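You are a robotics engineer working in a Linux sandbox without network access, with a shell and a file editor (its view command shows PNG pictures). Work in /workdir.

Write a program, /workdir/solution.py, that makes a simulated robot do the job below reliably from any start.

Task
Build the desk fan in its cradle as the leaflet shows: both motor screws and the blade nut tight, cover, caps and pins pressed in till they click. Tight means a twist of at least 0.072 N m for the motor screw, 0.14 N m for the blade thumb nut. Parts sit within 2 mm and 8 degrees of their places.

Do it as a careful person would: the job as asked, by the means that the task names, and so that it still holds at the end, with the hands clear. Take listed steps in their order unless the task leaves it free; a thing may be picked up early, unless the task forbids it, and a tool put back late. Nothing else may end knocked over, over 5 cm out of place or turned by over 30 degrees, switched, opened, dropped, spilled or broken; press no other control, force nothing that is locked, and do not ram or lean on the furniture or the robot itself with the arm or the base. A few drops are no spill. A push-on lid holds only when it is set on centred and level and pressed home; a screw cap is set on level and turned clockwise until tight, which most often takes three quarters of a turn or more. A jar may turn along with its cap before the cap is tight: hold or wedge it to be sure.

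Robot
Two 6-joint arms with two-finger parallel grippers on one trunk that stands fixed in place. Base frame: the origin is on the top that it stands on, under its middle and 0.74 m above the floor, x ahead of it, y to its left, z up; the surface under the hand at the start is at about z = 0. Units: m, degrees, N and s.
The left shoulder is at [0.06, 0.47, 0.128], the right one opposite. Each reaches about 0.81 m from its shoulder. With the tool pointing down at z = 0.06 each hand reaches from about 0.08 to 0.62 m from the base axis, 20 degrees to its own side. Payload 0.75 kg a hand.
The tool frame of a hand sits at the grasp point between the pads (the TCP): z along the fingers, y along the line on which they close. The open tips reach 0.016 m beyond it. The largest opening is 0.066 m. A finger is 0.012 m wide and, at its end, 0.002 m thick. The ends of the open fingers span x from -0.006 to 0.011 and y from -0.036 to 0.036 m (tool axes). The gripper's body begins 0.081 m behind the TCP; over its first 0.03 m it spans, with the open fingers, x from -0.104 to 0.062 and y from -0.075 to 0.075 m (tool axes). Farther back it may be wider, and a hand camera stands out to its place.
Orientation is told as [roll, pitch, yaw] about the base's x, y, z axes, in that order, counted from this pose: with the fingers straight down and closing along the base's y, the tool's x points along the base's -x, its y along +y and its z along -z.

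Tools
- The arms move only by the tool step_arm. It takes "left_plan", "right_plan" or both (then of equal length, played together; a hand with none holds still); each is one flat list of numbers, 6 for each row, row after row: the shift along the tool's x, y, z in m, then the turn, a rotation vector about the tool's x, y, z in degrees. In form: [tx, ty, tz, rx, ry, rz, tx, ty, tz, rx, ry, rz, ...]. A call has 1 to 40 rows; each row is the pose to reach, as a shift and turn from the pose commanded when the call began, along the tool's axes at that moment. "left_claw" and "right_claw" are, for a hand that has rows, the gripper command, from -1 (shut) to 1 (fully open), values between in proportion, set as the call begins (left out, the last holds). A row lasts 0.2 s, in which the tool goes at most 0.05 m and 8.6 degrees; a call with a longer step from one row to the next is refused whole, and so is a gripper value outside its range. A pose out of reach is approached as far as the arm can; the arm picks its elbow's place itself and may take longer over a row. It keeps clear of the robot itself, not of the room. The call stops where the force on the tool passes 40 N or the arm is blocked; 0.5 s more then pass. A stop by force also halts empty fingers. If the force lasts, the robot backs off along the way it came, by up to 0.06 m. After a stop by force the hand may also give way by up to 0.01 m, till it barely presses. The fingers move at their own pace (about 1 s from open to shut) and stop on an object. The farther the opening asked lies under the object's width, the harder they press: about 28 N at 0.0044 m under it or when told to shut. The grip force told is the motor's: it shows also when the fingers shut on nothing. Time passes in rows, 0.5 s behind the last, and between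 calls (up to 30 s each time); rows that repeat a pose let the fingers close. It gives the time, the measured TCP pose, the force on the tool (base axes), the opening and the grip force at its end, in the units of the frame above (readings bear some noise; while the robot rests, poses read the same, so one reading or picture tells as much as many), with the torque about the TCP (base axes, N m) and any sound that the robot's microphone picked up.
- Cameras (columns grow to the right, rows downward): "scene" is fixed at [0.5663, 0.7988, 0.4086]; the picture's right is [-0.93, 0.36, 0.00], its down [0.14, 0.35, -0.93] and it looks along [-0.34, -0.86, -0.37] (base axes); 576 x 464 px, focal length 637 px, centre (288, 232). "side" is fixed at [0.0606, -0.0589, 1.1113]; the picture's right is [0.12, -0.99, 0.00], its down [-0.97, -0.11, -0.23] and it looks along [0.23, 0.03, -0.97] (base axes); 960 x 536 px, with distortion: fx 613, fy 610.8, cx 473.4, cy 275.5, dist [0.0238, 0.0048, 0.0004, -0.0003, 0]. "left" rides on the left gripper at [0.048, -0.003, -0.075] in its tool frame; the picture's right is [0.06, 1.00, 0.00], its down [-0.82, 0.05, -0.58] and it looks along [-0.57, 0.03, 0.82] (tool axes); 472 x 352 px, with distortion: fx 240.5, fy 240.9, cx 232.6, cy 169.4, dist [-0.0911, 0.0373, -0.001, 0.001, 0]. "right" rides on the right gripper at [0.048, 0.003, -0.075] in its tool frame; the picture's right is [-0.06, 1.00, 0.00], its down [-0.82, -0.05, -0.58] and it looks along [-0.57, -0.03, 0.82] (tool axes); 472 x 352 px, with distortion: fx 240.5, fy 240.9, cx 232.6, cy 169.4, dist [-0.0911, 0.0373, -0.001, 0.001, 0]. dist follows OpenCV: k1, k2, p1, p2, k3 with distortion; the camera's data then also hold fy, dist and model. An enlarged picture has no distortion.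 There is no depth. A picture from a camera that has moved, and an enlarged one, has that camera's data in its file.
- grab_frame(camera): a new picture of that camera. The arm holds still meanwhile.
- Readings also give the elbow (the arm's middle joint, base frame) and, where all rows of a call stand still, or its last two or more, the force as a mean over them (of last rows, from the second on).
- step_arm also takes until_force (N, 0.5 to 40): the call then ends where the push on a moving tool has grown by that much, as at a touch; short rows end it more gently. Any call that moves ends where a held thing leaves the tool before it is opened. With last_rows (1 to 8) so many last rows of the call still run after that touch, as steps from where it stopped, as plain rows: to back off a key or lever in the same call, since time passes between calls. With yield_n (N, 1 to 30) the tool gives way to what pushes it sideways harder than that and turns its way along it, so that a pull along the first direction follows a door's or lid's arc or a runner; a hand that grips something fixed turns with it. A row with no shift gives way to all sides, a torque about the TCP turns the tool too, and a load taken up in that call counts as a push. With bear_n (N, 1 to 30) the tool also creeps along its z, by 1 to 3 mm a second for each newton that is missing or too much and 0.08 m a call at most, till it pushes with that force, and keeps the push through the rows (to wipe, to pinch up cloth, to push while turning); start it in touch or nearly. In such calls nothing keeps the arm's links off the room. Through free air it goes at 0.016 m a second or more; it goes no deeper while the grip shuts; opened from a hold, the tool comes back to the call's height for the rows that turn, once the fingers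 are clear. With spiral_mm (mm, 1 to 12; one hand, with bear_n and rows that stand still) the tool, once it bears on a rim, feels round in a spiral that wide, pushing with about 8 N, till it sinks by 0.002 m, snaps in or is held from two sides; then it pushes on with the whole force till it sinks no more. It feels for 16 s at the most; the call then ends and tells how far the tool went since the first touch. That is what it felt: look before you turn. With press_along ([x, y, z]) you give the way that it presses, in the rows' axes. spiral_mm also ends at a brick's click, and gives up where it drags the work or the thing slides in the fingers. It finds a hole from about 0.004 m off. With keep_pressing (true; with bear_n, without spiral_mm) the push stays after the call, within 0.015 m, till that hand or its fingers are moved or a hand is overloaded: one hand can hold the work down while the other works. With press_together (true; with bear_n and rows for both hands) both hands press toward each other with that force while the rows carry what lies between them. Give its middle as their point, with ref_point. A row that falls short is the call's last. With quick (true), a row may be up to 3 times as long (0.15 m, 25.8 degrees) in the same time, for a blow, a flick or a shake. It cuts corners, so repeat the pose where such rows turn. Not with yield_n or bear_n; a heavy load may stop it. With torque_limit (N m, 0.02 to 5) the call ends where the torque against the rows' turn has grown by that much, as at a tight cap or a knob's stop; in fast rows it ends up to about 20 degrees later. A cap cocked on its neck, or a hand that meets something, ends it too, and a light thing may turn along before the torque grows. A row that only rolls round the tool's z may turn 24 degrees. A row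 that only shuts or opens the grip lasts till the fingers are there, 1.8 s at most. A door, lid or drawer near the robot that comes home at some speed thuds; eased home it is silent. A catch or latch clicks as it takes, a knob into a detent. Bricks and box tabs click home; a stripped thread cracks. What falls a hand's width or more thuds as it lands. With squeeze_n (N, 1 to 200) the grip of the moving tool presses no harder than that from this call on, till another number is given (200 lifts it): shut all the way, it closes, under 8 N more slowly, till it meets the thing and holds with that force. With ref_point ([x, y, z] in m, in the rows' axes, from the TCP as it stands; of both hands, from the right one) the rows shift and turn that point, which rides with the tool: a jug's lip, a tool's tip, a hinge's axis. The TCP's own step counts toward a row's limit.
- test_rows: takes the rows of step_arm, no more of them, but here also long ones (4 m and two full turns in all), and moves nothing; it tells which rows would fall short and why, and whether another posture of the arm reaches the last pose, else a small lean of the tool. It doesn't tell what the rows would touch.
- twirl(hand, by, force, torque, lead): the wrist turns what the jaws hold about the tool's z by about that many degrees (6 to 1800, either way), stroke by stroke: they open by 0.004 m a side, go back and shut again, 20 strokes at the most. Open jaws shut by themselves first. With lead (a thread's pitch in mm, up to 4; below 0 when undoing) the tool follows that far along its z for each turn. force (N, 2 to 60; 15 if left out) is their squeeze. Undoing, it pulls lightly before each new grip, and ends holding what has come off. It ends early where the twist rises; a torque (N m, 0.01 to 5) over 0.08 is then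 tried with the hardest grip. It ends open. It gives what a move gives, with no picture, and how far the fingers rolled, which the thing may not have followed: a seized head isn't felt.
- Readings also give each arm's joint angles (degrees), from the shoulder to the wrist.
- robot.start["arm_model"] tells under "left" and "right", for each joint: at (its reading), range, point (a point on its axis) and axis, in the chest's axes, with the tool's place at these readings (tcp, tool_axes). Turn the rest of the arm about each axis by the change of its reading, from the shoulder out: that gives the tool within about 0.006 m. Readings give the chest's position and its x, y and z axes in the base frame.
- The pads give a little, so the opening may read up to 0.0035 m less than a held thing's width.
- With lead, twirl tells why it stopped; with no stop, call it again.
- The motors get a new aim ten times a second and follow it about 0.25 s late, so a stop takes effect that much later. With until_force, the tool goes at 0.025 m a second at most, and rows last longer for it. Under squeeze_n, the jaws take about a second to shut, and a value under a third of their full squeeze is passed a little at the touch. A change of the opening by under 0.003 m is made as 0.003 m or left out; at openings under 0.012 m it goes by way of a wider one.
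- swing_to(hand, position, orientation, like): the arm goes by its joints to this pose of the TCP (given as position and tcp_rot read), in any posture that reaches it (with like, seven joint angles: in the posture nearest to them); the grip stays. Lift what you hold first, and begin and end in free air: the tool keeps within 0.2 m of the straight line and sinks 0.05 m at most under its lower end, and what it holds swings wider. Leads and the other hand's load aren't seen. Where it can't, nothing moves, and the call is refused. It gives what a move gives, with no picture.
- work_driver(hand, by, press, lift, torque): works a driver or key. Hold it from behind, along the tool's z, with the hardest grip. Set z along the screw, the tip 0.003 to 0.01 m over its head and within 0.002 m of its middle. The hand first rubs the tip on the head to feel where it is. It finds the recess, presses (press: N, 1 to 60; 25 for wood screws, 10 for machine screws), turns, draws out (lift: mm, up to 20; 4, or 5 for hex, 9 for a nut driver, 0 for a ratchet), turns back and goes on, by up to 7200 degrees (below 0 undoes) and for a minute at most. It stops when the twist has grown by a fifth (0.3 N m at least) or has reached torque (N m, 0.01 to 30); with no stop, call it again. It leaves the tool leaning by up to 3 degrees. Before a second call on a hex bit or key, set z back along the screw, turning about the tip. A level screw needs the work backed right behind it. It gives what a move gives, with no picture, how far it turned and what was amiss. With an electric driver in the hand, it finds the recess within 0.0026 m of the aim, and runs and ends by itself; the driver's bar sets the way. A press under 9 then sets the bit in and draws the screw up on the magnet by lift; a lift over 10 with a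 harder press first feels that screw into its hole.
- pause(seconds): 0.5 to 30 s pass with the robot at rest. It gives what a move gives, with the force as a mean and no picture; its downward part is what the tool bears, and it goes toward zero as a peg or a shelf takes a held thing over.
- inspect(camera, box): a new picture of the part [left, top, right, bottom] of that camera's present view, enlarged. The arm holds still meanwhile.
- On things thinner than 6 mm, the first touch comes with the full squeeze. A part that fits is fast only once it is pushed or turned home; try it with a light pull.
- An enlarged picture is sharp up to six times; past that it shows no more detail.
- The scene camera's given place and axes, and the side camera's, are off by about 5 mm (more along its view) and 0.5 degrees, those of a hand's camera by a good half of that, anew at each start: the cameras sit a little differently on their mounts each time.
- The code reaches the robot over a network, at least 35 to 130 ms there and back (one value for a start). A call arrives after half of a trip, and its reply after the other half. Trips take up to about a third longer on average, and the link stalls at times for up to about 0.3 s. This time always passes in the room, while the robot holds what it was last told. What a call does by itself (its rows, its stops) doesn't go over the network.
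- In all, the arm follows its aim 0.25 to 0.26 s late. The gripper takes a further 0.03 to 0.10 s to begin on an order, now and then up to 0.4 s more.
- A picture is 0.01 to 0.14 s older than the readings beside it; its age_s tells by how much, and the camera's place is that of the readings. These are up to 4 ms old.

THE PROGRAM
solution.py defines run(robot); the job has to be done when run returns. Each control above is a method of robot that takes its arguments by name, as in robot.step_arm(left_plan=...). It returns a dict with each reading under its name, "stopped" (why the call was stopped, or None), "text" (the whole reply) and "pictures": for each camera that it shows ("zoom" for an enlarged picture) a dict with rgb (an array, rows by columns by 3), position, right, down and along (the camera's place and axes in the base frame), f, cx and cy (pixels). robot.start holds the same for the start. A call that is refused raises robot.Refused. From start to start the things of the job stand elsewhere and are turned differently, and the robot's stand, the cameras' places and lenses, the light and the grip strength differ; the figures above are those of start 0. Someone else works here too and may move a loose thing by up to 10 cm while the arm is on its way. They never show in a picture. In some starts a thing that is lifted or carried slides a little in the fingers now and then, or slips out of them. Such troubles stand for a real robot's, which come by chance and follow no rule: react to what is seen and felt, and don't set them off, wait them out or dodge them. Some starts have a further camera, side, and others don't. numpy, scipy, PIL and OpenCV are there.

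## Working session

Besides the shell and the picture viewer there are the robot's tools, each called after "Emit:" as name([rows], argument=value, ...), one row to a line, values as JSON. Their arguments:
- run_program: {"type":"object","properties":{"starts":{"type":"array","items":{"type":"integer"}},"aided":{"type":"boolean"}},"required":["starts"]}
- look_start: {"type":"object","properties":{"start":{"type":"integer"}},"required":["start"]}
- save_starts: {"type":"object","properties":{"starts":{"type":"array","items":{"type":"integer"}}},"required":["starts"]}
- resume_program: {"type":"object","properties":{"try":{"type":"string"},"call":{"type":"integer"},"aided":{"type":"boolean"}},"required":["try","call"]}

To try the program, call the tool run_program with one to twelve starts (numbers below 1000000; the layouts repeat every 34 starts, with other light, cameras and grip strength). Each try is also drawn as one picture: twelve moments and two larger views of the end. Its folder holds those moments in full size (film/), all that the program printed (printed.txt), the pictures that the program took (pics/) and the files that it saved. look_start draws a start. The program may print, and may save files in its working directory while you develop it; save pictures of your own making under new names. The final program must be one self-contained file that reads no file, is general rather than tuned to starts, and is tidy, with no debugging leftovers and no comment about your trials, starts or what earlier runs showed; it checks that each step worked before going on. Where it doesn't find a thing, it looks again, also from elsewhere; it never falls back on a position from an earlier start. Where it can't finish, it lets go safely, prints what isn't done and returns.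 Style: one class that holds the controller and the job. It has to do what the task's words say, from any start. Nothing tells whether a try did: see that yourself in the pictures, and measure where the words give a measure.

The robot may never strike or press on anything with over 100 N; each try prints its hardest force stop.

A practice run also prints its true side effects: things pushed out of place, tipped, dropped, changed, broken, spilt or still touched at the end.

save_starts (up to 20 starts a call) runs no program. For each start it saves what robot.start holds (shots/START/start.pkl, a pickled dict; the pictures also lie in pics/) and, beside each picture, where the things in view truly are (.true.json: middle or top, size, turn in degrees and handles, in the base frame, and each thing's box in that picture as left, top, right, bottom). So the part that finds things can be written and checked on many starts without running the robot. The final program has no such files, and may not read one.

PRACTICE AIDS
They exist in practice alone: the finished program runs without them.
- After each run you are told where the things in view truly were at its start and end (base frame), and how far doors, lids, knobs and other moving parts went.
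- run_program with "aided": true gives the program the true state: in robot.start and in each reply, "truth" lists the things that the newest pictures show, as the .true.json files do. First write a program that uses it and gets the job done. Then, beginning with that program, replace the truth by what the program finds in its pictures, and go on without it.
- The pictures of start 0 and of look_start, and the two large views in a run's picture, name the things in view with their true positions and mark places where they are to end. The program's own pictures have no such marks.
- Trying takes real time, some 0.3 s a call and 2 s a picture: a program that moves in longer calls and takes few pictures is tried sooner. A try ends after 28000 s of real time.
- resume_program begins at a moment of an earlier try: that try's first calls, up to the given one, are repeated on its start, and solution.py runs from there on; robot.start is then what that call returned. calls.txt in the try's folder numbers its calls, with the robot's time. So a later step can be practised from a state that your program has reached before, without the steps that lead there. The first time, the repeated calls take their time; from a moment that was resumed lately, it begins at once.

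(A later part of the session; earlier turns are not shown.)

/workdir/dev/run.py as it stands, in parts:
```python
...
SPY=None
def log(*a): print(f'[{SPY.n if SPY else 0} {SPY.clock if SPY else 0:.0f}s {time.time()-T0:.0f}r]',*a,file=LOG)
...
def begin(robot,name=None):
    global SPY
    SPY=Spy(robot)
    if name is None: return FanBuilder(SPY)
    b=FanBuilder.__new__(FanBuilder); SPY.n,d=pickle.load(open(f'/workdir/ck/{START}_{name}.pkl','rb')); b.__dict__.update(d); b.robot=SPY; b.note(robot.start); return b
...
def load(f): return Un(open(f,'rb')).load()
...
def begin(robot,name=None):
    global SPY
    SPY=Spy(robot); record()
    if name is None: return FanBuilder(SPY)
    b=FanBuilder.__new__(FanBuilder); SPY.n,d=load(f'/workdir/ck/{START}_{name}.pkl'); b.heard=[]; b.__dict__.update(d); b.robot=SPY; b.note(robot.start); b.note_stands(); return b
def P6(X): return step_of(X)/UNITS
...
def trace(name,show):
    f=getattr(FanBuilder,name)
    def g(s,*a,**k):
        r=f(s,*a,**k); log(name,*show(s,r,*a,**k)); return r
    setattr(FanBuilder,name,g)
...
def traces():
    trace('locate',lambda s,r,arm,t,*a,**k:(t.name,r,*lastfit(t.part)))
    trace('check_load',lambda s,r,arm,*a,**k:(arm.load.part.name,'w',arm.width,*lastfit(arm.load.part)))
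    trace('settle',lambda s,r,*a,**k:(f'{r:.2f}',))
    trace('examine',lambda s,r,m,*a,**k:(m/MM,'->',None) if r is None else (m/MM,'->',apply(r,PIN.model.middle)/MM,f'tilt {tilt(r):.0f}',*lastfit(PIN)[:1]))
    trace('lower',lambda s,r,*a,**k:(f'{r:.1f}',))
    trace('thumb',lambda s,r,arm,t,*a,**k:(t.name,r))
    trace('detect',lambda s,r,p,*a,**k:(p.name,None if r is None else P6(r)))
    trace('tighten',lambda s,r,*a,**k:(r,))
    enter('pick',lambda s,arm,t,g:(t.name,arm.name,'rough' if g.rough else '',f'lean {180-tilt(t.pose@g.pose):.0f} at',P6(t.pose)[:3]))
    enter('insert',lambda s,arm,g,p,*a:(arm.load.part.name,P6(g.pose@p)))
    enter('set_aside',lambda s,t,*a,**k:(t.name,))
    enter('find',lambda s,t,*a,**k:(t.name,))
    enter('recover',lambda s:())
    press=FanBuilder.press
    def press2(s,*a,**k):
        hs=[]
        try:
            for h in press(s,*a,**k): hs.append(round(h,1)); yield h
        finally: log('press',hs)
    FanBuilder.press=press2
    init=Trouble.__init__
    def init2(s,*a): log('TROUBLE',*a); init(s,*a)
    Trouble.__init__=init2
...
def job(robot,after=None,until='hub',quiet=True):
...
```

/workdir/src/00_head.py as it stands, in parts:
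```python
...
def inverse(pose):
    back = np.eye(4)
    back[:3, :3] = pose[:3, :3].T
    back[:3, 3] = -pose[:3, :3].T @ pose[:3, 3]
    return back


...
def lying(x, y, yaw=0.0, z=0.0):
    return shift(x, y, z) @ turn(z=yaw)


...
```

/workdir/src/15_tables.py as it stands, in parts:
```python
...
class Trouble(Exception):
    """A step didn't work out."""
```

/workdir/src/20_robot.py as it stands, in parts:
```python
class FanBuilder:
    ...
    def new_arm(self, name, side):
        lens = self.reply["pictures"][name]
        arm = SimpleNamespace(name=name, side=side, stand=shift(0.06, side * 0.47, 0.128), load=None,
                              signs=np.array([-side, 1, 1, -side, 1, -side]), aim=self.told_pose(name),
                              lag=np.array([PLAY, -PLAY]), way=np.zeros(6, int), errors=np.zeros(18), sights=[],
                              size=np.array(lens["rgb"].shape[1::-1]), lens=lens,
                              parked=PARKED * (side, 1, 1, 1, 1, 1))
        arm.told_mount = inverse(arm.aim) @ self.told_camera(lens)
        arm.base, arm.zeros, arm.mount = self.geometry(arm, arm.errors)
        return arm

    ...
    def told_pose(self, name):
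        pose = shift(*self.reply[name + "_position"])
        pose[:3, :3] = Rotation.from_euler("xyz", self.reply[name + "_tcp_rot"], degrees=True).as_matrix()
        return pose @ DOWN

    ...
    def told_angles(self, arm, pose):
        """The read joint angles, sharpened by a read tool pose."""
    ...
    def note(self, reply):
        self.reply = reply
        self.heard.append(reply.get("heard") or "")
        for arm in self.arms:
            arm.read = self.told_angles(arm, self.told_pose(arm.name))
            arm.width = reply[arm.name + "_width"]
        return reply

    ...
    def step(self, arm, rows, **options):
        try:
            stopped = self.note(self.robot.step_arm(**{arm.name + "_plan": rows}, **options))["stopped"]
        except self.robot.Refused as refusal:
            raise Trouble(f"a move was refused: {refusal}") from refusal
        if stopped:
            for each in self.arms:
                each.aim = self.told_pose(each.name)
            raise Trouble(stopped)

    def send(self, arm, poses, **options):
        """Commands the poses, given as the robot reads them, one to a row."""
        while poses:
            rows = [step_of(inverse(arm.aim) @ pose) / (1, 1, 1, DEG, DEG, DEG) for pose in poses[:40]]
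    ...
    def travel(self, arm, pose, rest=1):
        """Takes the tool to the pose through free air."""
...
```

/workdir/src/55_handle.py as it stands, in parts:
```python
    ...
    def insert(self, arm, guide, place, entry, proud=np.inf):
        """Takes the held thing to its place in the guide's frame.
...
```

```bash
cd /workdir; dev/lg 400 | cut -c1-170 | head -230
```

```text
[0 0s 0r] ===== finding the cradle
[80 202s 78r] CHECKPOINT cal 80
[80 202s 78r] ===== finding the parts
[198 309s 158r] detect housing [-131.2   249.6    -0.37   -0.07   -0.11   60.75]
[198 309s 160r] detect front guard [-181.21 -152.71    0.03    0.12   -0.01   39.02]
[198 309s 167r] detect battery cover [-107.71 -487.96   -0.04    0.57   -0.68 -120.28]
[198 309s 168r] detect rotor [ 217.91 -310.99    0.95    0.11   -0.21    0.91]
[198 309s 170r] detect motor [-113.14   30.06    0.19    0.05   -0.12   95.34]
[198 309s 172r] detect battery [233.75 317.12  -0.08   0.2    0.21  50.38]
[198 309s 174r] detect speed board [  80.72 -181.51    0.42   -0.08   -0.05  125.76]
[198 309s 175r] detect hub cap [  32.31 -359.85    0.06    0.01    0.04    0.  ]
[198 309s 176r] detect blade nut [128.4  176.2    0.68   0.13  -0.01  11.5 ]
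[198 309s 177r] detect speed wheel cap [  43.74 -445.62   -0.19   -0.01    0.1     0.  ]
[202 348s 216r] examine [  10.08 -251.84    5.3 ] -> [  10.55 -250.32    5.  ] tilt 80 share 0.97 n 143 moved
[206 359s 221r] examine [ 139.93 -231.57    8.78] -> [ 137.57 -233.07    5.  ] tilt 80 share 0.95 n 139 moved
[210 367s 225r] examine [-44.4    5.17  10.43] -> [-45.16   5.18  13.  ] tilt 80 share 0.98 n 142 moved
[214 376s 230r] examine [   0.26 -219.18    8.23] -> [   1.09 -216.69    5.  ] tilt 80 share 0.95 n 140 moved
[215 379s 230r] CHECKPOINT survey 215
[215 379s 230r] ===== clearing the cradle
[215 379s 230r] >> set_aside push pin 15
[215 379s 233r] >> pick push pin 15 left rough lean 0 at [-30.21  10.17  10.22]
[219 389s 236r] locate push pin 15 True share 0.96 n 141 moved [ 0.1  -0.16 -0.26 -0.63 -1.01  0.  ]
[221 391s 236r] locate push pin 15 True share 0.96 n 138 moved [ 0.05  0.15 -0.06 -0.05  0.12  0.  ]
[222 392s 237r] settle 0.67
[225 395s 238r] settle 0.41
[228 398s 239r] check_load push pin w 0.0114 share 0.99 n 96 moved [-0.43  0.1  -0.07  0.    0.09 -0.  ]
[228 398s 239r] >> insert push pin [-162.12  103.65    2.27   41.61  -72.07   49.59]
[230 402s 241r] check_load push pin w 0.0114 share 0.97 n 95 moved [-0.57  0.1  -0.08 -0.04  0.19  0.  ]
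[232 404s 242r] check_load push pin w 0.0114 share 0.96 n 92 moved [-0.72  0.08 -0.11 -0.09  0.31 -0.  ]
[234 406s 243r] settle 0.47
[235 407s 243r] lower -0.9
[238 411s 244r] >> find push pin 15
[242 418s 248r] examine [-170.   90.    6.] -> [-170.19   89.44    5.  ] tilt 80 share 0.94 n 147 moved
[243 420s 248r] CHECKPOINT clear 243
[243 420s 248r] ===== housing
[243 420s 248r] >> pick housing 1 left  lean 0 at [-131.2   249.6    -0.37]
[246 426s 250r] locate housing 1 True share 0.96 n 771 moved [ 0.59  0.25  0.27 -0.09 -0.16  0.03]
[248 428s 251r] locate housing 1 True share 0.94 n 557 moved [-0.05 -0.33  0.16  0.07  0.12 -0.01]
[249 429s 252r] settle 0.78
[253 433s 253r] settle 0.05
[256 436s 254r] check_load housing w 0.0334 share 0.90 n 357 moved [-0.66  0.11  0.63 -0.14  0.09  0.04]
[256 436s 254r] >> insert housing [0. 0. 8. 0. 0. 0.]
[258 440s 257r] check_load housing w 0.0334 share 0.69 n 273 moved [-0.75  0.09  0.6  -0.08  0.04  0.16]
[260 442s 257r] check_load housing w 0.0334 share 0.76 n 299 moved [-0.75  0.09  0.58 -0.06  0.04  0.16]
[262 444s 258r] settle 0.12
[265 448s 260r] lower -0.3
[269 452s 262r] locate housing 1 True share 0.87 n 502 moved [-0.15 -0.05  0.28 -0.03  0.22 -0.18]
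[270 454s 263r] CHECKPOINT housing 270
[270 454s 263r] ===== motor
[270 454s 263r] >> pick motor 5 right  lean 20 at [-113.14   30.06    0.19]
[274 461s 265r] locate motor 5 True share 0.99 n 277 moved [-0.53  0.73 -0.12  0.18 -0.05  0.05]
[276 463s 265r] locate motor 5 True share 1.00 n 278 moved [ 0.15  0.11 -0.19 -0.14  0.28 -0.01]
[278 465s 266r] settle 0.42
[280 467s 267r] settle 0.63
[283 470s 268r] check_load motor w 0.027 share 0.91 n 239 moved [-1.18 -0.26  0.22 -0.13 -0.11 -0.  ]
[283 470s 268r] >> insert motor [  0.27  29.33  11.     0.     0.   179.84]
[285 476s 271r] check_load motor w 0.027 share 0.95 n 253 moved [-1.08 -0.26  0.24 -0.13 -0.32 -0.06]
[286 476s 271r] locate housing 1 True share 0.89 n 474 moved [-0.24  0.05  0.09  0.02  0.2  -0.24]
[288 477s 272r] check_load motor w 0.027 share 0.96 n 253 moved [-1.1  -0.29  0.22 -0.15 -0.31 -0.04]
[289 477s 272r] locate housing 1 True share 0.88 n 415 moved [-0.11 -0.06  0.14  0.06  0.1  -0.07]
[295 484s 275r] settle 0.25
[298 488s 277r] lower 0.2
[302 492s 279r] locate motor 5 True share 1.00 n 278 moved [-0.82  0.02 -0.41  1.25  0.89 -0.17]
[303 492s 279r] locate housing 1 True share 0.80 n 451 moved [-0.63 -0.59  0.23 -0.09 -0.63  0.59]
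[304 493s 280r] CHECKPOINT motor 304
[304 493s 280r] ===== setting the motor screws
[304 493s 280r] >> pick motor screw 11 left  lean 0 at [133.05 100.    21.  ]
[308 505s 283r] locate motor screw 11 True share 0.95 n 143 moved [ 0.19 -0.27  0.05  0.07 -0.17 -0.  ]
[310 506s 284r] locate motor screw 11 True share 0.92 n 138 moved [-0.01 -0.15 -0.02 -0.08 -0.1  -0.  ]
[315 511s 285r] settle 0.45
[319 516s 287r] settle 0.13
[322 518s 288r] check_load motor screw w 0.008 share 0.95 n 84 moved [ 0.61  0.15 -0.17  1.14 -0.78  0.  ]
[322 518s 288r] >> insert motor screw [-26.74  28.97  24.23   0.     0.   179.05]
[325 527s 293r] check_load motor screw w 0.008 share 0.96 n 75 moved [ 0.92  0.18 -0.35  1.14 -2.22  0.  ]
[326 527s 293r] locate motor 5 True share 0.82 n 123 moved [-0.15 -0.16 -0.11  0.01 -0.07  0.13]
[328 529s 294r] check_load motor screw w 0.008 share 0.94 n 78 moved [ 0.75  0.09 -0.25  0.74 -1.52  0.  ]
[329 529s 295r] locate motor 5 True share 0.85 n 115 moved [-0.26  0.13 -0.06 -0.03  0.   -0.02]
[331 531s 296r] settle 0.22
[333 534s 297r] lower -1.3
[337 538s 299r] locate motor screw 11 True share 0.87 n 146 moved [-0.6  -0.87 -0.14 -2.28  0.62  0.03]
[338 538s 299r] locate motor 5 True share 0.89 n 186 moved [-0.07 -1.43 -0.    0.    0.08 -0.  ]
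[338 538s 300r] >> pick motor screw 12 left  lean 10 at [133.05  60.    21.  ]
[342 548s 303r] locate motor screw 12 True share 0.85 n 141 moved [ 0.11 -0.32  0.14 -0.04 -0.08  0.  ]
[344 549s 303r] locate motor screw 12 True share 0.93 n 146 moved [-0.32 -0.19  0.09  0.09  0.13 -0.  ]
[345 550s 304r] settle 0.24
[349 555s 305r] settle 0.45
[352 558s 306r] check_load motor screw w 0.008 share 0.96 n 71 moved [ 1.02 -0.37 -0.15  0.05 -1.55 -0.  ]
[352 558s 306r] >> insert motor screw [  25.76   29.61   24.23    0.02    0.   -120.84]
[355 568s 313r] check_load motor screw w 0.008 share 0.93 n 66 moved [ 1.09 -0.45 -0.27 -0.44 -1.76  0.  ]
[356 568s 313r] locate motor 5 True share 0.85 n 225 moved [-0.16  0.55 -0.17 -0.01  0.12 -0.08]
[358 570s 314r] check_load motor screw w 0.008 share 0.93 n 67 moved [ 1.17 -0.6  -0.15 -0.88 -2.01  0.01]
[359 570s 315r] locate motor 5 True share 0.86 n 221 moved [-0.02 -0.02 -0.18 -0.03  0.02  0.01]
[362 574s 316r] settle 0.33
[364 576s 318r] lower -1.1
[368 580s 320r] locate motor screw 12 True share 0.96 n 154 moved [ 0.23 -0.61  0.01 -2.11 -1.14  0.01]
[369 580s 320r] locate motor 5 True share 0.83 n 217 moved [ 0.1  -0.26 -0.19  0.01 -0.    0.79]
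[370 582s 321r] CHECKPOINT screws 370
[370 582s 321r] ===== tightening the motor screws
[370 582s 321r] >> pick electric driver 0 left  lean 14 at [ -4.5 424.    6. ]
[373 587s 322r] locate electric driver 0 True share 0.78 n 198 moved [-1.11  1.36 -0.49  0.33  0.33 -0.31]
[375 590s 324r] locate electric driver 0 True share 0.73 n 186 moved [-0.19  0.56 -0.16  0.07  0.09  0.48]
[376 591s 324r] settle 0.41
[377 593s 324r] settle 0.83
[380 598s 327r] check_load electric driver w 0.0414 share 0.87 n 202 moved [ 1.46  1.02  0.13  0.31 -0.5   0.1 ]
[386 612s 334r] press [np.float64(-0.6), np.float64(-0.6)]
[388 615s 337r] check_load electric driver w 0.0414 share 0.77 n 180 moved [ 1.    0.8   0.11  0.23 -0.45 -0.09]
[399 627s 344r] settle 0.83
[405 636s 350r] TEXT heard: click
[405 636s 350r] press [np.float64(-1.0), np.float64(-2.4), np.float64(-4.8), np.float64(-6.6), np.float64(-6.6)]
[406 636s 351r] check_load electric driver w 0.0414 share 0.73 n 169 moved [ 2.31  1.18  0.09  0.31 -1.    0.57]
[411 644s 357r] check_load electric driver w 0.0414 share 0.76 n 178 moved [ 3.64  0.7   0.11  0.17 -1.52  0.19]
[422 656s 364r] settle 0.32
[428 665s 372r] TEXT heard: click
[428 665s 372r] press [np.float64(-1.5), np.float64(-3.3), np.float64(-4.5), np.float64(-6.4), np.float64(-6.3)]
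[429 665s 372r] check_load electric driver w 0.0414 share 0.77 n 180 moved [ 3.9   0.69  0.23  0.17 -1.6   0.32]
[435 678s 379r] >> insert electric driver [ -3.3  423.96   5.85   0.     0.     0.  ]
[437 681s 382r] check_load electric driver w 0.0414 share 0.91 n 212 moved [ 4.33  0.58  0.29  0.13 -1.76  0.32]
[439 683s 383r] check_load electric driver w 0.0414 share 0.87 n 203 moved [ 3.93  0.78  0.23  0.19 -1.62  0.41]
[449 693s 387r] settle 0.07
[453 702s 391r] lower 0.7
[457 709s 393r] CHECKPOINT tight 457
[457 709s 393r] ===== rotor
[460 717s 395r] locate motor 5 True share 1.00 n 180 moved [-0.16 -0.17 -0.25 -0.38  0.36 -0.12]
[461 717s 396r] locate housing 1 True share 0.84 n 665 moved [ 0.76  0.88  0.03  0.19  0.14 -0.15]
[461 717s 396r] >> pick rotor 4 right  lean 0 at [ 217.91 -310.99    0.95]
[465 727s 399r] locate rotor 4 True share 0.99 n 311 moved [-0.95 -0.87 -0.13 -0.23  0.01 -0.06]
[467 729s 400r] locate rotor 4 True share 0.98 n 302 moved [ 0.05 -0.25 -0.02 -0.04  0.    0.01]
[471 733s 401r] settle 0.58
[475 737s 403r] check_load rotor w 0.0239 share 0.98 n 243 moved [-0.02 -0.1  -0.18  0.04 -0.06  3.1 ]
[475 737s 403r] >> insert rotor [-0.23 29.7  38.23  0.18 -0.2  -0.02]
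[477 743s 406r] check_load rotor w 0.0239 share 0.75 n 185 moved [-0.03 -0.1  -0.13  0.07  0.04  3.03]
[478 743s 407r] locate housing 1 True share 0.77 n 608 moved [ 0.36  0.02  0.5  -0.13  0.13  0.02]
[480 745s 408r] check_load rotor w 0.0239 share 0.83 n 204 moved [-0.03 -0.1  -0.15  0.07 -0.01  3.  ]
[481 745s 408r] locate housing 1 True share 0.81 n 600 moved [ 0.09 -0.23  0.16 -0.02 -0.01  0.02]
[482 746s 409r] settle 0.35
[486 752s 413r] lower -0.1
[490 756s 416r] locate rotor 4 True share 0.91 n 268 moved [ 0.18 -0.83 -0.24 -0.08  0.05  0.32]
[491 756s 416r] locate housing 1 True share 0.95 n 819 moved [-0.27 -0.89  0.08  0.05  0.08 -0.01]
[492 758s 417r] CHECKPOINT rotor 492
[492 758s 417r] ===== blade nut
[492 758s 417r] >> pick blade nut 9 left  lean 0 at [128.4  176.2    0.68]
[496 766s 419r] locate blade nut 9 True share 0.83 n 116 moved [ 0.28  0.28  0.97  0.14 -0.06 -0.29]
[498 768s 420r] locate blade nut 9 True share 0.81 n 113 moved [-0.02 -0.07  0.62 -0.05 -0.05  0.  ]
[501 771s 421r] settle 0.44
[504 775s 422r] settle 0.55
[507 777s 424r] check_load blade nut w 0.0239 share 0.76 n 68 moved [-0.09  0.07 -0.61  0.66 -0.66 -0.  ]
[507 777s 424r] >> insert blade nut [ 0.04 28.63 53.22  0.08 -0.04 46.14]
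[509 781s 426r] check_load blade nut w 0.0239 share 0.67 n 59 moved [-0.29  0.12 -0.5   0.96  0.12  0.1 ]
[510 781s 426r] locate housing 1 True share 0.90 n 476 moved [ 0.2   0.24 -0.35  0.18 -0.04  0.19]
[512 783s 427r] check_load blade nut w 0.0239 share 0.72 n 63 moved [-0.09  0.14 -0.64  0.72 -0.48 -0.05]
[513 783s 428r] locate housing 1 True share 0.90 n 416 moved [ 0.07 -0.09 -0.15  0.04 -0.04  0.04]
[514 784s 428r] settle 0.12
[515 786s 429r] lower 0.9
[516 787s 430r] press [np.float64(0.0)]
[526 800s 436r] settle 0.81
[528 802s 437r] press [np.float64(-0.1)]
[538 816s 445r] settle 0.80
[540 818s 447r] press [np.float64(-0.1)]
[550 833s 455r] settle 1.39
[552 834s 457r] press [np.float64(-0.0)]
[558 845s 463r] settle 0.64
[560 847s 465r] press [np.float64(-0.2)]
[567 858s 473r] settle 0.50
[569 860s 474r] press [np.float64(-0.2)]
[579 875s 482r] settle 1.09
[581 877s 483r] press [np.float64(0.0)]
[589 889s 492r] settle 0.29
[591 891s 493r] press [np.float64(0.0)]
[592 894s 495r] STOPPED step_arm stopped in row 7 (left hand): the torque grew by the amount asked; the commanded pose is now the measured one
[592 894s 495r] TROUBLE stopped in row 7 (left hand): the torque grew by the amount asked; the commanded pose is now the measured one
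[594 896s 497r] tighten True
[598 901s 499r] CHECKPOINT nut 598
[598 901s 499r] ===== battery
[598 901s 499r] >> set_aside battery 6
[598 901s 499r] >> pick battery 6 left rough lean 0 at [233.75 317.12  -0.08]
[601 908s 502r] locate battery 6 True share 1.00 n 141 moved [ 0.81  0.29  0.91  0.06 -0.52 -0.02]
[603 910s 503r] locate battery 6 True share 1.00 n 119 moved [ 0.24 -0.03  1.49  0.45 -0.28  0.  ]
[606 913s 504r] TROUBLE something holds the left arm back
[606 913s 504r] >> recover
[610 919s 505r] >> find battery 6
[612 922s 507r] locate battery 6 True share 1.00 n 155 moved [-0.71  0.51  0.88 -0.25  0.48 -0.09]
[612 922s 507r] >> set_aside battery 6
[612 922s 507r] >> pick battery 6 left rough lean 10 at [233.37 317.85   0.81]
[616 933s 510r] locate battery 6 True share 1.00 n 141 moved [-0.72 -0.14  0.68  0.02  0.33 -0.03]
[618 934s 511r] locate battery 6 False share 0.18 n 25 moved [-1.44  1.59  0.63 -0.04 -0.02 -4.52]
[619 934s 511r] locate battery 6 False share 0.54 n 65 moved [-0.37  0.89 -0.71  0.   -0.01 -4.93]
[619 934s 511r] TROUBLE the battery isn't where it was
[619 934s 511r] >> recover
[623 941s 513r] >> find battery 6
[625 944s 514r] locate battery 6 True share 1.00 n 155 moved [ 0.53  0.46  0.45 -0.59 -0.4   0.03]
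[625 944s 514r] >> set_aside battery 6
[625 944s 515r] >> pick battery 6 left rough lean 0 at [233.01 317.89   1.26]
[629 954s 518r] locate battery 6 True share 1.00 n 145 moved [ 0.41 -0.05 -0.    0.16 -0.36 -0.04]
[631 956s 519r] locate battery 6 True share 0.57 n 78 moved [ 0.3  -1.31  0.66  0.01  0.04  0.04]
[636 960s 521r] TROUBLE something holds the left arm back
[636 960s 521r] >> recover
[640 966s 522r] >> find battery 6
[642 968s 523r] locate battery 6 True share 1.00 n 155 moved [ 0.06 -0.37 -0.31  0.14  0.59 -1.98]
[642 968s 523r] >> set_aside battery 6
[642 968s 524r] >> pick battery 6 left rough lean 10 at [225.83 321.42   0.95]
[645 973s 525r] locate battery 6 True share 1.00 n 147 moved [ 0.61 -0.01  0.11  0.01 -0.37 -0.02]
[647 974s 526r] locate battery 6 True share 1.00 n 155 moved [-0.05 -0.05  0.06  0.03 -0.22  0.05]
[651 978s 527r] settle 0.44
[655 983s 528r] settle 0.16
[658 986s 530r] check_load battery w 0.0361 share 1.00 n 128 moved [-0.06  0.21 -0.06  0.12 -0.42 -0.17]
[658 986s 530r] >> insert battery [-140.   15.    0.    0.    0.    0.]
[660 992s 533r] check_load battery w 0.0361 share 1.00 n 128 moved [-0.16  0.08  0.1  -0.28 -0.37 -0.23]
[662 994s 534r] check_load battery w 0.0361 share 1.00 n 128 moved [-0.18  0.08  0.11 -0.3  -0.35 -0.23]
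[666 999s 536r] TROUBLE something holds the left arm back
[666 999s 536r] >> recover
[668 1002s 537r] >> insert battery [226.15 321.89   1.02   0.56  -0.4   53.34]
[670 1007s 540r] check_load battery w 0.0361 share 1.00 n 128 moved [-0.07  0.18 -0.06  0.03 -0.41 -0.19]
[672 1009s 541r] check_load battery w 0.0361 share 1.00 n 128 moved [-0.06  0.19 -0.1   0.1  -0.42 -0.2 ]
[676 1013s 543r] settle 0.97
[677 1015s 543r] lower -0.2
[680 1019s 544r] >> find battery 6
[682 1021s 546r] locate battery 6 True share 1.00 n 155 moved [-0.26  0.29 -0.15  0.43 -0.1  -0.02]
[682 1021s 546r] >> set_aside battery 6
[682 1021s 546r] >> pick battery 6 left rough lean 1 at [225.75 321.85   0.87]
[685 1030s 548r] locate battery 6 True share 0.96 n 149 moved [-0.34 -0.14  0.17 -0.23  0.34 -0.09]
[687 1032s 549r] locate battery 6 True share 1.00 n 155 moved [-0.09  0.06  0.41 -0.26  0.32 -0.03]
[689 1034s 550r] settle 0.82
[690 1035s 550r] settle 0.75
[693 1038s 552r] check_load battery w 0.0361 share 1.00 n 127 moved [ 0.15 -0.11 -0.32  0.1   0.53  0.  ]
[693 1038s 552r] >> insert battery [-140.   15.    0.    0.    0.   60.]
[695 1044s 554r] check_load battery w 0.0361 share 1.00 n 127 moved [ 0.38 -0.24 -0.06 -0.44  0.34  0.03]
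[697 1046s 556r] check_load battery w 0.0361 share 1.00 n 127 moved [ 0.39 -0.24 -0.05 -0.35  0.38  0.07]
[701 1051s 558r] TROUBLE something holds the left arm back
[701 1051s 558r] >> recover
[703 1054s 559r] >> insert battery [225.59 321.43   1.28   0.24   0.09  53.21]
```

View /workdir/runs/058_start5/film.png

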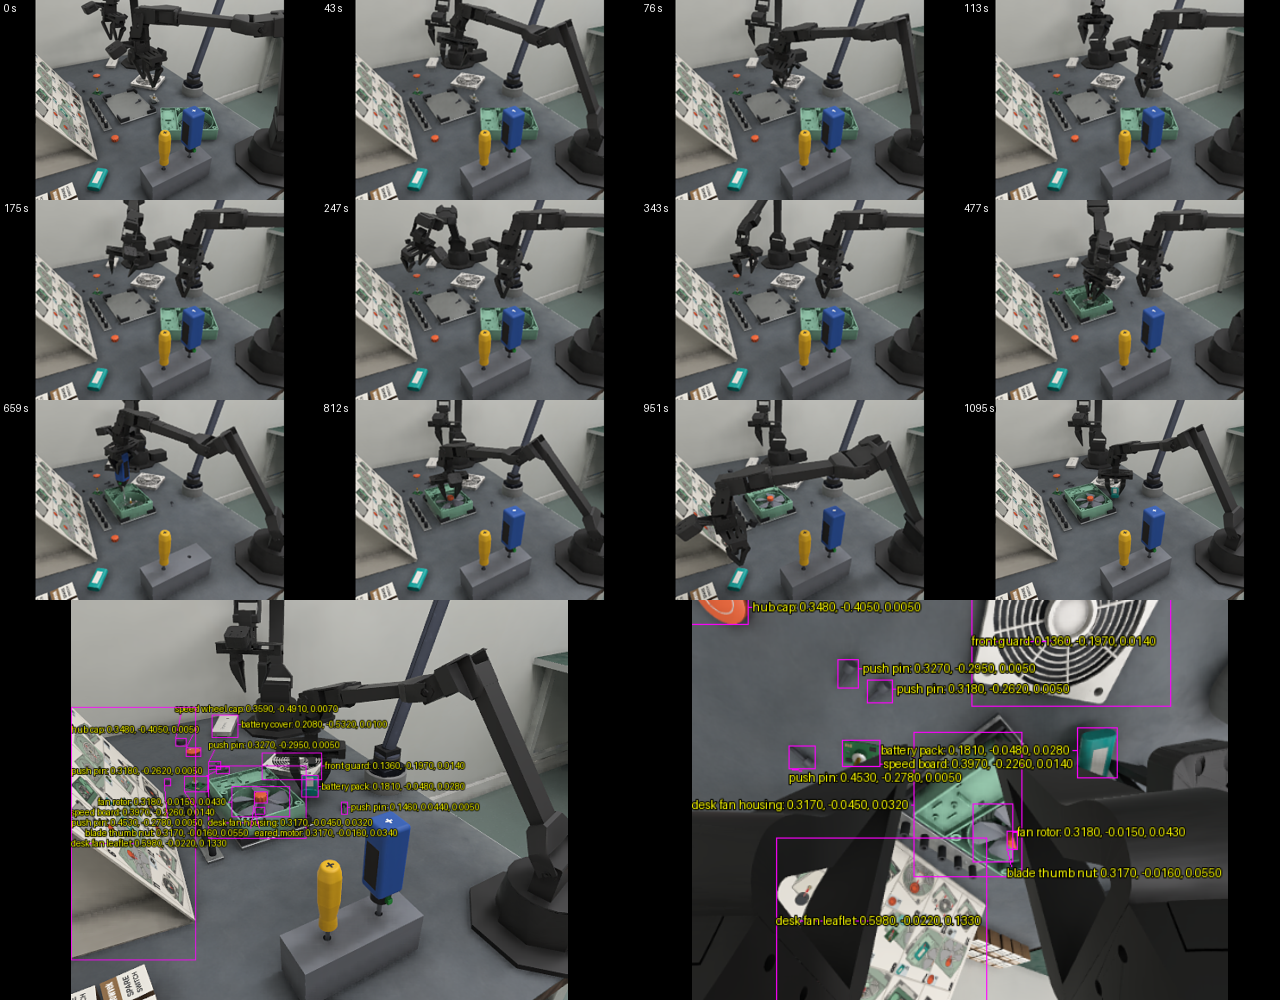

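```bash
cd /workdir; sed -n '598,612p;660,668p' runs/058_start5/calls.txt | cut -c1-260; dev/py <<'E'
b=FanBuilder.__new__(FanBuilder)
for k in ('rotor','nut'):
    d=load(f'/workdir/ck/5_{k}.pkl')[1]; print(k, np.degrees(d['left'].lag), d['left'].way, np.degrees(d['left'].read))
E
```

```text
598 901.2 s pause
599 902.4 s step_arm
600 907.9 s step_arm
601 908.0 s inspect
602 909.6 s step_arm
603 909.6 s inspect
604 910.8 s step_arm
605 911.8 s step_arm
606 912.8 s step_arm
607 913.7 s step_arm
608 915.5 s step_arm
609 917.1 s step_arm
610 918.9 s step_arm
611 922.0 s step_arm
612 922.1 s inspect
660 991.6 s inspect
661 993.6 s step_arm
662 993.6 s inspect
663 995.5 s step_arm
664 996.6 s step_arm
665 997.8 s step_arm
666 999.0 s step_arm
667 999.9 s step_arm
668 1001.7 s step_arm
rotor [[ 0.36  0.66  0.81 -0.14 -0.01  0.19]
 [ 0.24 -0.51 -0.05 -0.55 -0.45 -0.07]] [0 1 1 0 0 1] [-50.38 -17.99 112.09   2.32  78.66  -1.72]
nut [[ 0.14  1.19  0.26  0.4   0.28 -0.18]
 [-0.14 -0.21 -0.61  0.24 -0.2  -0.6 ]] [1 0 0 1 1 1] [-63.17  42.66  50.01   1.69  86.04  -7.58]
```

```bash
cd /workdir; cat > solution.py <<'E'
import sys; sys.path.insert(0,'/workdir/dev')
from run import *
import run as R
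@guarded
def run(robot):
    b=begin(robot,'nut'); arm=b.left
    def tour():
        for x,y,yaw in ((0.0,0.0,0),(.2,.3,0),(-.14,.015,0),(0,0,0)):
            b.travel(arm,lying(x,y,yaw,.14)@DOWN,rest=3)
            log('read-aim',P6(inverse(arm.aim)@b.told_pose('left')),np.degrees(arm.read-b.told_angles(arm,arm.aim)))
    tour()
    log('swing')
    pose=arm.aim
    r=b.robot.swing_to(hand='left',position=pose[:3,3].tolist(),orientation=Rotation.from_matrix((pose@DOWN)[:3,:3]).as_euler('xyz',degrees=True).tolist(),like=b.reply['left_joint angles'])
    b.note(r); log(r['text'][:600])
    log('read-aim',P6(inverse(arm.aim)@b.told_pose('left')))
    tour()
E
```

```text
(no output)
```

Emit:
resume_program(try="058_start5", call=598)

```text
start 5: the program ran to its end; ended at 901 s after 0 calls; force stops 0; side effects: none; picture: runs/059_start5/film.png
truly, at the start (base frame, m): desk fan housing middle [0.185, 0.204, 0.024], turned 61.0 degrees; eared motor middle [0.203, -0.015, 0.023], turned 95.0 degrees; fan rotor middle [0.533, -0.358, 0.005], turned 110.0 degrees; battery pack middle [0.549, 0.274, 0.009], turned 50.0 degrees; speed board middle [0.397, -0.226, 0.014], turned -54.0 degrees; front guard middle [0.136, -0.197, 0.014], turned -141.0 degrees; motor screw middle [0.45, 0.055, 0.03], turned 0.0 degrees; motor screw middle [0.45, 0.015, 0.03], turned 0.0 degrees; push pin middle [0.272, -0.04, 0.013], turned -72.0 degrees; push pin middle [0.318, -0.262, 0.005], turned -94.0 degrees; push pin middle [0.453, -0.278, 0.005], turned 177.0 degrees; push pin middle [0.327, -0.295, 0.005], turned -84.0 degrees; blade thumb nut middle [0.446, 0.133, 0.007], turned 83.0 degrees; battery cover middle [0.208, -0.532, 0.01], turned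 -120.0 degrees; speed wheel cap middle [0.359, -0.491, 0.007], turned -148.0 degrees; hub cap middle [0.348, -0.405, 0.005], turned -113.0 degrees
truly, at the end (base frame, m): desk fan housing middle [0.317, -0.045, 0.032], turned 0.0 degrees; eared motor middle [0.317, -0.016, 0.034], turned -180.0 degrees; fan rotor middle [0.318, -0.015, 0.043], turned -145.0 degrees; battery pack middle [0.549, 0.274, 0.009], turned 50.0 degrees; speed board middle [0.397, -0.226, 0.014], turned -54.0 degrees; front guard middle [0.136, -0.197, 0.014], turned -141.0 degrees; motor screw middle [0.291, -0.016, 0.027], turned 27.0 degrees; push pin middle [0.146, 0.044, 0.005], turned -30.0 degrees; push pin middle [0.318, -0.262, 0.005], turned -94.0 degrees; push pin middle [0.453, -0.278, 0.005], turned 177.0 degrees; push pin middle [0.327, -0.295, 0.005], turned -84.0 degrees; blade thumb nut middle [0.317, -0.016, 0.055], turned 121.0 degrees; battery cover middle [0.208, -0.532, 0.01], turned -120.0 degrees; speed wheel cap middle [0.359, -0.491, 0.007], turned -148.0 degrees; hub cap middle [0.348, -0.405, 0.005], turned -113.0 degrees; desk fan leaflet middle [0.598, -0.022, 0.133], turned -97.0 degrees
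Traceback (most recent call last):
  File "/workdir/dev/run.py", line 88, in run
    try: fn(robot)
  File "solution.py", line 11, in run
    tour()
  File "solution.py", line 9, in tour
    b.travel(arm,lying(x,y,yaw,.14)@DOWN,rest=3)
  File "fan", line 635, in travel
    raise Trouble(f"out of the {arm.name} arm's reach")
run.Trouble: out of the left arm's reach
```

```bash
cd /workdir; dev/lg 60 | cut -c1-200
```

```text
[598 901s 311r] Traceback (most recent call last):
  File "/workdir/dev/run.py", line 88, in run
    try: fn(robot)
  File "solution.py", line 11, in run
    tour()
  File "solution.py", line 9, in tour
    b.travel(arm,lying(x,y,yaw,.14)@DOWN,rest=3)
  File "fan", line 635, in travel
    raise Trouble(f"out of the {arm.name} arm's reach")
run.Trouble: out of the left arm's reach
```

```bash
cd /workdir; sed -i 's/((0.0,0.0,0),(.2,.3,0),(-.14,.015,0),(0,0,0))/((0.0,0.0,-60),(.2,.3,-30),(-.14,.015,0-90),(0,0,-60))/; s/yaw,.14)/yaw,.11)/' solution.py
```

```text
(no output)
```

Emit:
resume_program(try="058_start5", call=598)

```text
start 5: the program ran to its end; ended at 927 s after 9 calls; force stops 0; side effects: none; picture: runs/060_start5/film.png
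truly, at the start (base frame, m): desk fan housing middle [0.185, 0.204, 0.024], turned 61.0 degrees; eared motor middle [0.203, -0.015, 0.023], turned 95.0 degrees; fan rotor middle [0.533, -0.358, 0.005], turned 110.0 degrees; battery pack middle [0.549, 0.274, 0.009], turned 50.0 degrees; speed board middle [0.397, -0.226, 0.014], turned -54.0 degrees; front guard middle [0.136, -0.197, 0.014], turned -141.0 degrees; motor screw middle [0.45, 0.055, 0.03], turned 0.0 degrees; motor screw middle [0.45, 0.015, 0.03], turned 0.0 degrees; push pin middle [0.272, -0.04, 0.013], turned -72.0 degrees; push pin middle [0.318, -0.262, 0.005], turned -94.0 degrees; push pin middle [0.453, -0.278, 0.005], turned 177.0 degrees; push pin middle [0.327, -0.295, 0.005], turned -84.0 degrees; blade thumb nut middle [0.446, 0.133, 0.007], turned 83.0 degrees; battery cover middle [0.208, -0.532, 0.01], turned -120.0 degrees; speed wheel cap middle [0.359, -0.491, 0.007], turned -148.0 degrees; hub cap middle [0.348, -0.405, 0.005], turned -113.0 degrees
truly, at the end (base frame, m): desk fan housing middle [0.317, -0.045, 0.032], turned 0.0 degrees; eared motor middle [0.317, -0.016, 0.034], turned -180.0 degrees; fan rotor middle [0.318, -0.015, 0.043], turned -145.0 degrees; battery pack middle [0.549, 0.274, 0.009], turned 50.0 degrees; speed board middle [0.397, -0.226, 0.014], turned -54.0 degrees; front guard middle [0.136, -0.197, 0.014], turned -141.0 degrees; motor screw middle [0.343, -0.016, 0.028], turned 150.0 degrees; push pin middle [0.146, 0.044, 0.005], turned -30.0 degrees; push pin middle [0.318, -0.262, 0.005], turned -94.0 degrees; push pin middle [0.453, -0.278, 0.005], turned 177.0 degrees; push pin middle [0.327, -0.295, 0.005], turned -84.0 degrees; blade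 thumb nut middle [0.317, -0.016, 0.055], turned 121.0 degrees; battery cover middle [0.208, -0.532, 0.01], turned -120.0 degrees; speed wheel cap middle [0.359, -0.491, 0.007], turned -148.0 degrees; hub cap middle [0.348, -0.405, 0.005], turned -113.0 degrees; desk fan leaflet middle [0.598, -0.022, 0.133], turned -97.0 degrees
```

```bash
cd /workdir; dev/lg 60 | cut -c1-200
```

```text
[599 903s 0r] read-aim [-1.07  2.39 -3.8  -0.11 -0.3  -2.12] [ 0.21 -0.24 -0.26  0.12  0.07 -1.69]
[600 907s 2r] read-aim [10.35  1.91 -5.13  0.69 -0.8  -2.18] [ 0.57 -2.22  2.66 -0.74 -0.56 -1.29]
[601 911s 3r] read-aim [-2.48  0.98 -1.15 -0.31 -0.16 -2.07] [ 0.01  0.24 -0.64  0.15  0.05 -1.86]
[602 913s 3r] read-aim [ 0.71  1.02  6.39 -0.19  0.47 -1.84] [ 0.09  0.45  0.33  0.09 -0.15 -1.58]
[602 913s 3r] swing
[603 914s 3r] clock: 914.2
left_position: [0.3138, -0.0488, 0.0989]
left_tcp_rot: [1.6, -0.4, -59.2]
left_contact_force: [2.8, -5.9, 2.6]
left_wrist_torque: [0.2, 0.02, 0.04]
left_width: 0.038
left_finger_force: 0.1
left_joint angles: [64.5, 55.6, 0.0, 24.8, -1.6, 99.4, 4.9]
left_elbow: [0.1811, 0.2161, 0.248]
right_position: [0.2217, -0.2521, 0.2126]
right_tcp_rot: [4.9, -3.9, 46.6]
right_contact_force: [0.5, -0.6, 0.8]
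right_wrist_torque: [-0.05, 0.01, 0.0]
right_width: 0.0331
right_finger_force: 0.1
right_joint angles: [50.0, -19.3, 0.0, 113.0, 4.7, 82.2, 2.7]
right_elbow: [0.033, -0.5029, 0.4311]
chest 
[603 914s 3r] read-aim [ 1.91  1.02  9.77 -0.26  0.94 -0.53]
[604 916s 4r] read-aim [ 2.06  0.13  9.73 -0.    1.22 -0.27] [ 0.06  0.69  0.51 -0.1   0.08 -0.24]
[605 920s 5r] read-aim [ 0.78  1.23  2.15  0.02  0.71 -0.24] [ 0.14  0.35 -0.17  0.03  0.4  -0.1 ]
[606 924s 6r] read-aim [ 1.71  0.77  4.72  0.08  0.53 -0.25] [ 0.13  0.3   0.37  0.02 -0.09 -0.13]
[607 927s 6r] read-aim [ 2.79  0.56  9.15 -0.17  0.88  0.07] [ 0.03  0.47  0.8   0.08 -0.06  0.07]
```

```bash
cd /workdir; python3 - <<'E'
s=open('src/20_robot.py').read()
s=s.replace('''                each.aim = self.told_pose(each.name)
            raise Trouble(stopped)

    def send(self, arm, poses, **options):
        """Commands the poses, given as the robot reads them, one to a row."""
''','''                each.aim, each.adrift = self.told_pose(each.name), True
            raise Trouble(stopped)

    def anchor(self, arm):
        """Makes the robot's aim known again after a stop, by a swing to where the arm is."""
        orientation = Rotation.from_matrix((arm.aim @ DOWN)[:3, :3]).as_euler("xyz", degrees=True)
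        with contextlib.suppress(self.robot.Refused):
            reply = self.robot.swing_to(hand=arm.name, position=arm.aim[:3, 3].tolist(), orientation=orientation.tolist(),
                                        like=list(self.reply[arm.name + "_joint angles"]))
            arm.adrift = bool(self.note(reply)["stopped"])

    def send(self, arm, poses, **options):
        """Commands the poses, given as the robot reads them, one to a row."""
        if arm.adrift:
            self.anchor(arm)
''')
s=s.replace("parked=PARKED * (side, 1, 1, 1, 1, 1))","parked=PARKED * (side, 1, 1, 1, 1, 1), adrift=False)")
open('src/20_robot.py','w').write(s)
s=open('dev/run.py').read()
s=s.replace("b.heard=[]; b.__dict__.update(d); b.robot=SPY;","b.heard=[]; b.__dict__.update(d); [a.__dict__.setdefault('adrift',False) for a in b.arms]; b.robot=SPY;")
s=s.replace("    trace('tighten',","    trace('roll',lambda s,r,arm,a,*x,**k:(f'{a:.0f} trail {r:.2f} j6 {np.degrees(arm.read[5]):.1f}',s.reply[arm.name+'_wrist_torque'],arm.width))\n    trace('anchor',lambda s,r,arm:(arm.name,arm.adrift,np.degrees(arm.read-s.told_angles(arm,arm.aim)),s.reply[arm.name+'_wrist_torque']))\n    trace('tighten',")
s=s.replace("hs.append(round(h,1))","hs.append(round(float(h),1))")
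open('dev/run.py','w').write(s)
E
cat > solution.py <<'E'
import sys; sys.path.insert(0,'/workdir/dev')
from run import *
import run as R
@guarded
def run(robot):
    job(robot,'rotor')
E
```

```text
(no output)
```

Emit:
resume_program(try="058_start5", call=492)

```text
start 5: the program ran to its end; ended at 2942 s after 1700 calls; force stops 0; side effects: none; picture: runs/061_start5/film.png
truly, at the start (base frame, m): desk fan housing middle [0.185, 0.204, 0.024], turned 61.0 degrees; eared motor middle [0.203, -0.015, 0.023], turned 95.0 degrees; fan rotor middle [0.533, -0.358, 0.005], turned 110.0 degrees; battery pack middle [0.549, 0.274, 0.009], turned 50.0 degrees; speed board middle [0.397, -0.226, 0.014], turned -54.0 degrees; front guard middle [0.136, -0.197, 0.014], turned -141.0 degrees; motor screw middle [0.45, 0.055, 0.03], turned 0.0 degrees; motor screw middle [0.45, 0.015, 0.03], turned 0.0 degrees; push pin middle [0.272, -0.04, 0.013], turned -72.0 degrees; push pin middle [0.318, -0.262, 0.005], turned -94.0 degrees; push pin middle [0.453, -0.278, 0.005], turned 177.0 degrees; push pin middle [0.327, -0.295, 0.005], turned -84.0 degrees; blade thumb nut middle [0.446, 0.133, 0.007], turned 83.0 degrees; battery cover middle [0.208, -0.532, 0.01], turned -120.0 degrees; speed wheel cap middle [0.359, -0.491, 0.007], turned -148.0 degrees; hub cap middle [0.348, -0.405, 0.005], turned -113.0 degrees
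truly, at the end (base frame, m): desk fan housing middle [0.317, -0.045, 0.032], turned 0.0 degrees; eared motor middle [0.317, -0.017, 0.034], turned 180.0 degrees; fan rotor middle [0.316, -0.018, 0.043], turned 76.0 degrees; battery pack middle [0.287, -0.117, 0.055], turned 0.0 degrees; speed board middle [0.354, -0.118, 0.064], turned -180.0 degrees; front guard middle [0.316, -0.017, 0.063], turned -180.0 degrees; motor screw middle [0.29, -0.016, 0.027], turned 36.0 degrees; push pin middle [0.146, 0.044, 0.005], turned -30.0 degrees; push pin middle [0.318, -0.262, 0.005], turned -94.0 degrees; push pin middle [0.257, -0.075, 0.07], turned 112.0 degrees; push pin middle [0.374, 0.042, 0.061], turned -149.0 degrees; blade thumb nut middle [0.317, -0.017, 0.055], turned 118.0 degrees; battery cover middle [0.317, -0.116, 0.059], turned 0.0 degrees; speed wheel cap middle [0.354, -0.118, 0.076], turned -147.0 degrees; hub cap middle [0.348, -0.405, 0.005], turned -113.0 degrees; desk fan leaflet middle [0.598, -0.022, 0.133], turned -97.0 degrees
1092 s: the battery cover doesn't snap in
1289 s: the push pin doesn't sit at its place
1724 s: the push pin wasn't found
2026 s: the push pin wasn't found
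2182 s: stopped in row 6 (left hand): the held thing left the tool; the commanded pose is now the measured one
2672 s: the push pin wasn't found
2942 s: the push pin wasn't found
061_start5 last ck ['guard:848']
ecent call last):
  File "/workdir/dev/run.py", line 88, in run
    try: fn(robot)
  File "solution.py", line 6, in run
    job(robot,'rotor')
  File "/workdir/dev/run.py", line 136, in job
    log('=====',name); step()
  File "fan", line 1879, in set_pins
    self.put(pin, guard, holes, 17.5, 5, top=32, deeper=6)
  File "fan", line 1759, in put
    self.persist(thing, self.fit_in, thing, *arguments, **options)
  File "fan", line 1667, in persist
    self.find(thing)
  File "/workdir/dev/run.py", line 129, in g
    log('>>',name,*show(s,*a,**k)); return f(s,*a,**k)
  File "fan", line 1380, in find
    raise Trouble(f"the {thing.part.name} wasn't found")
run.Trouble: the push pin wasn't found
```

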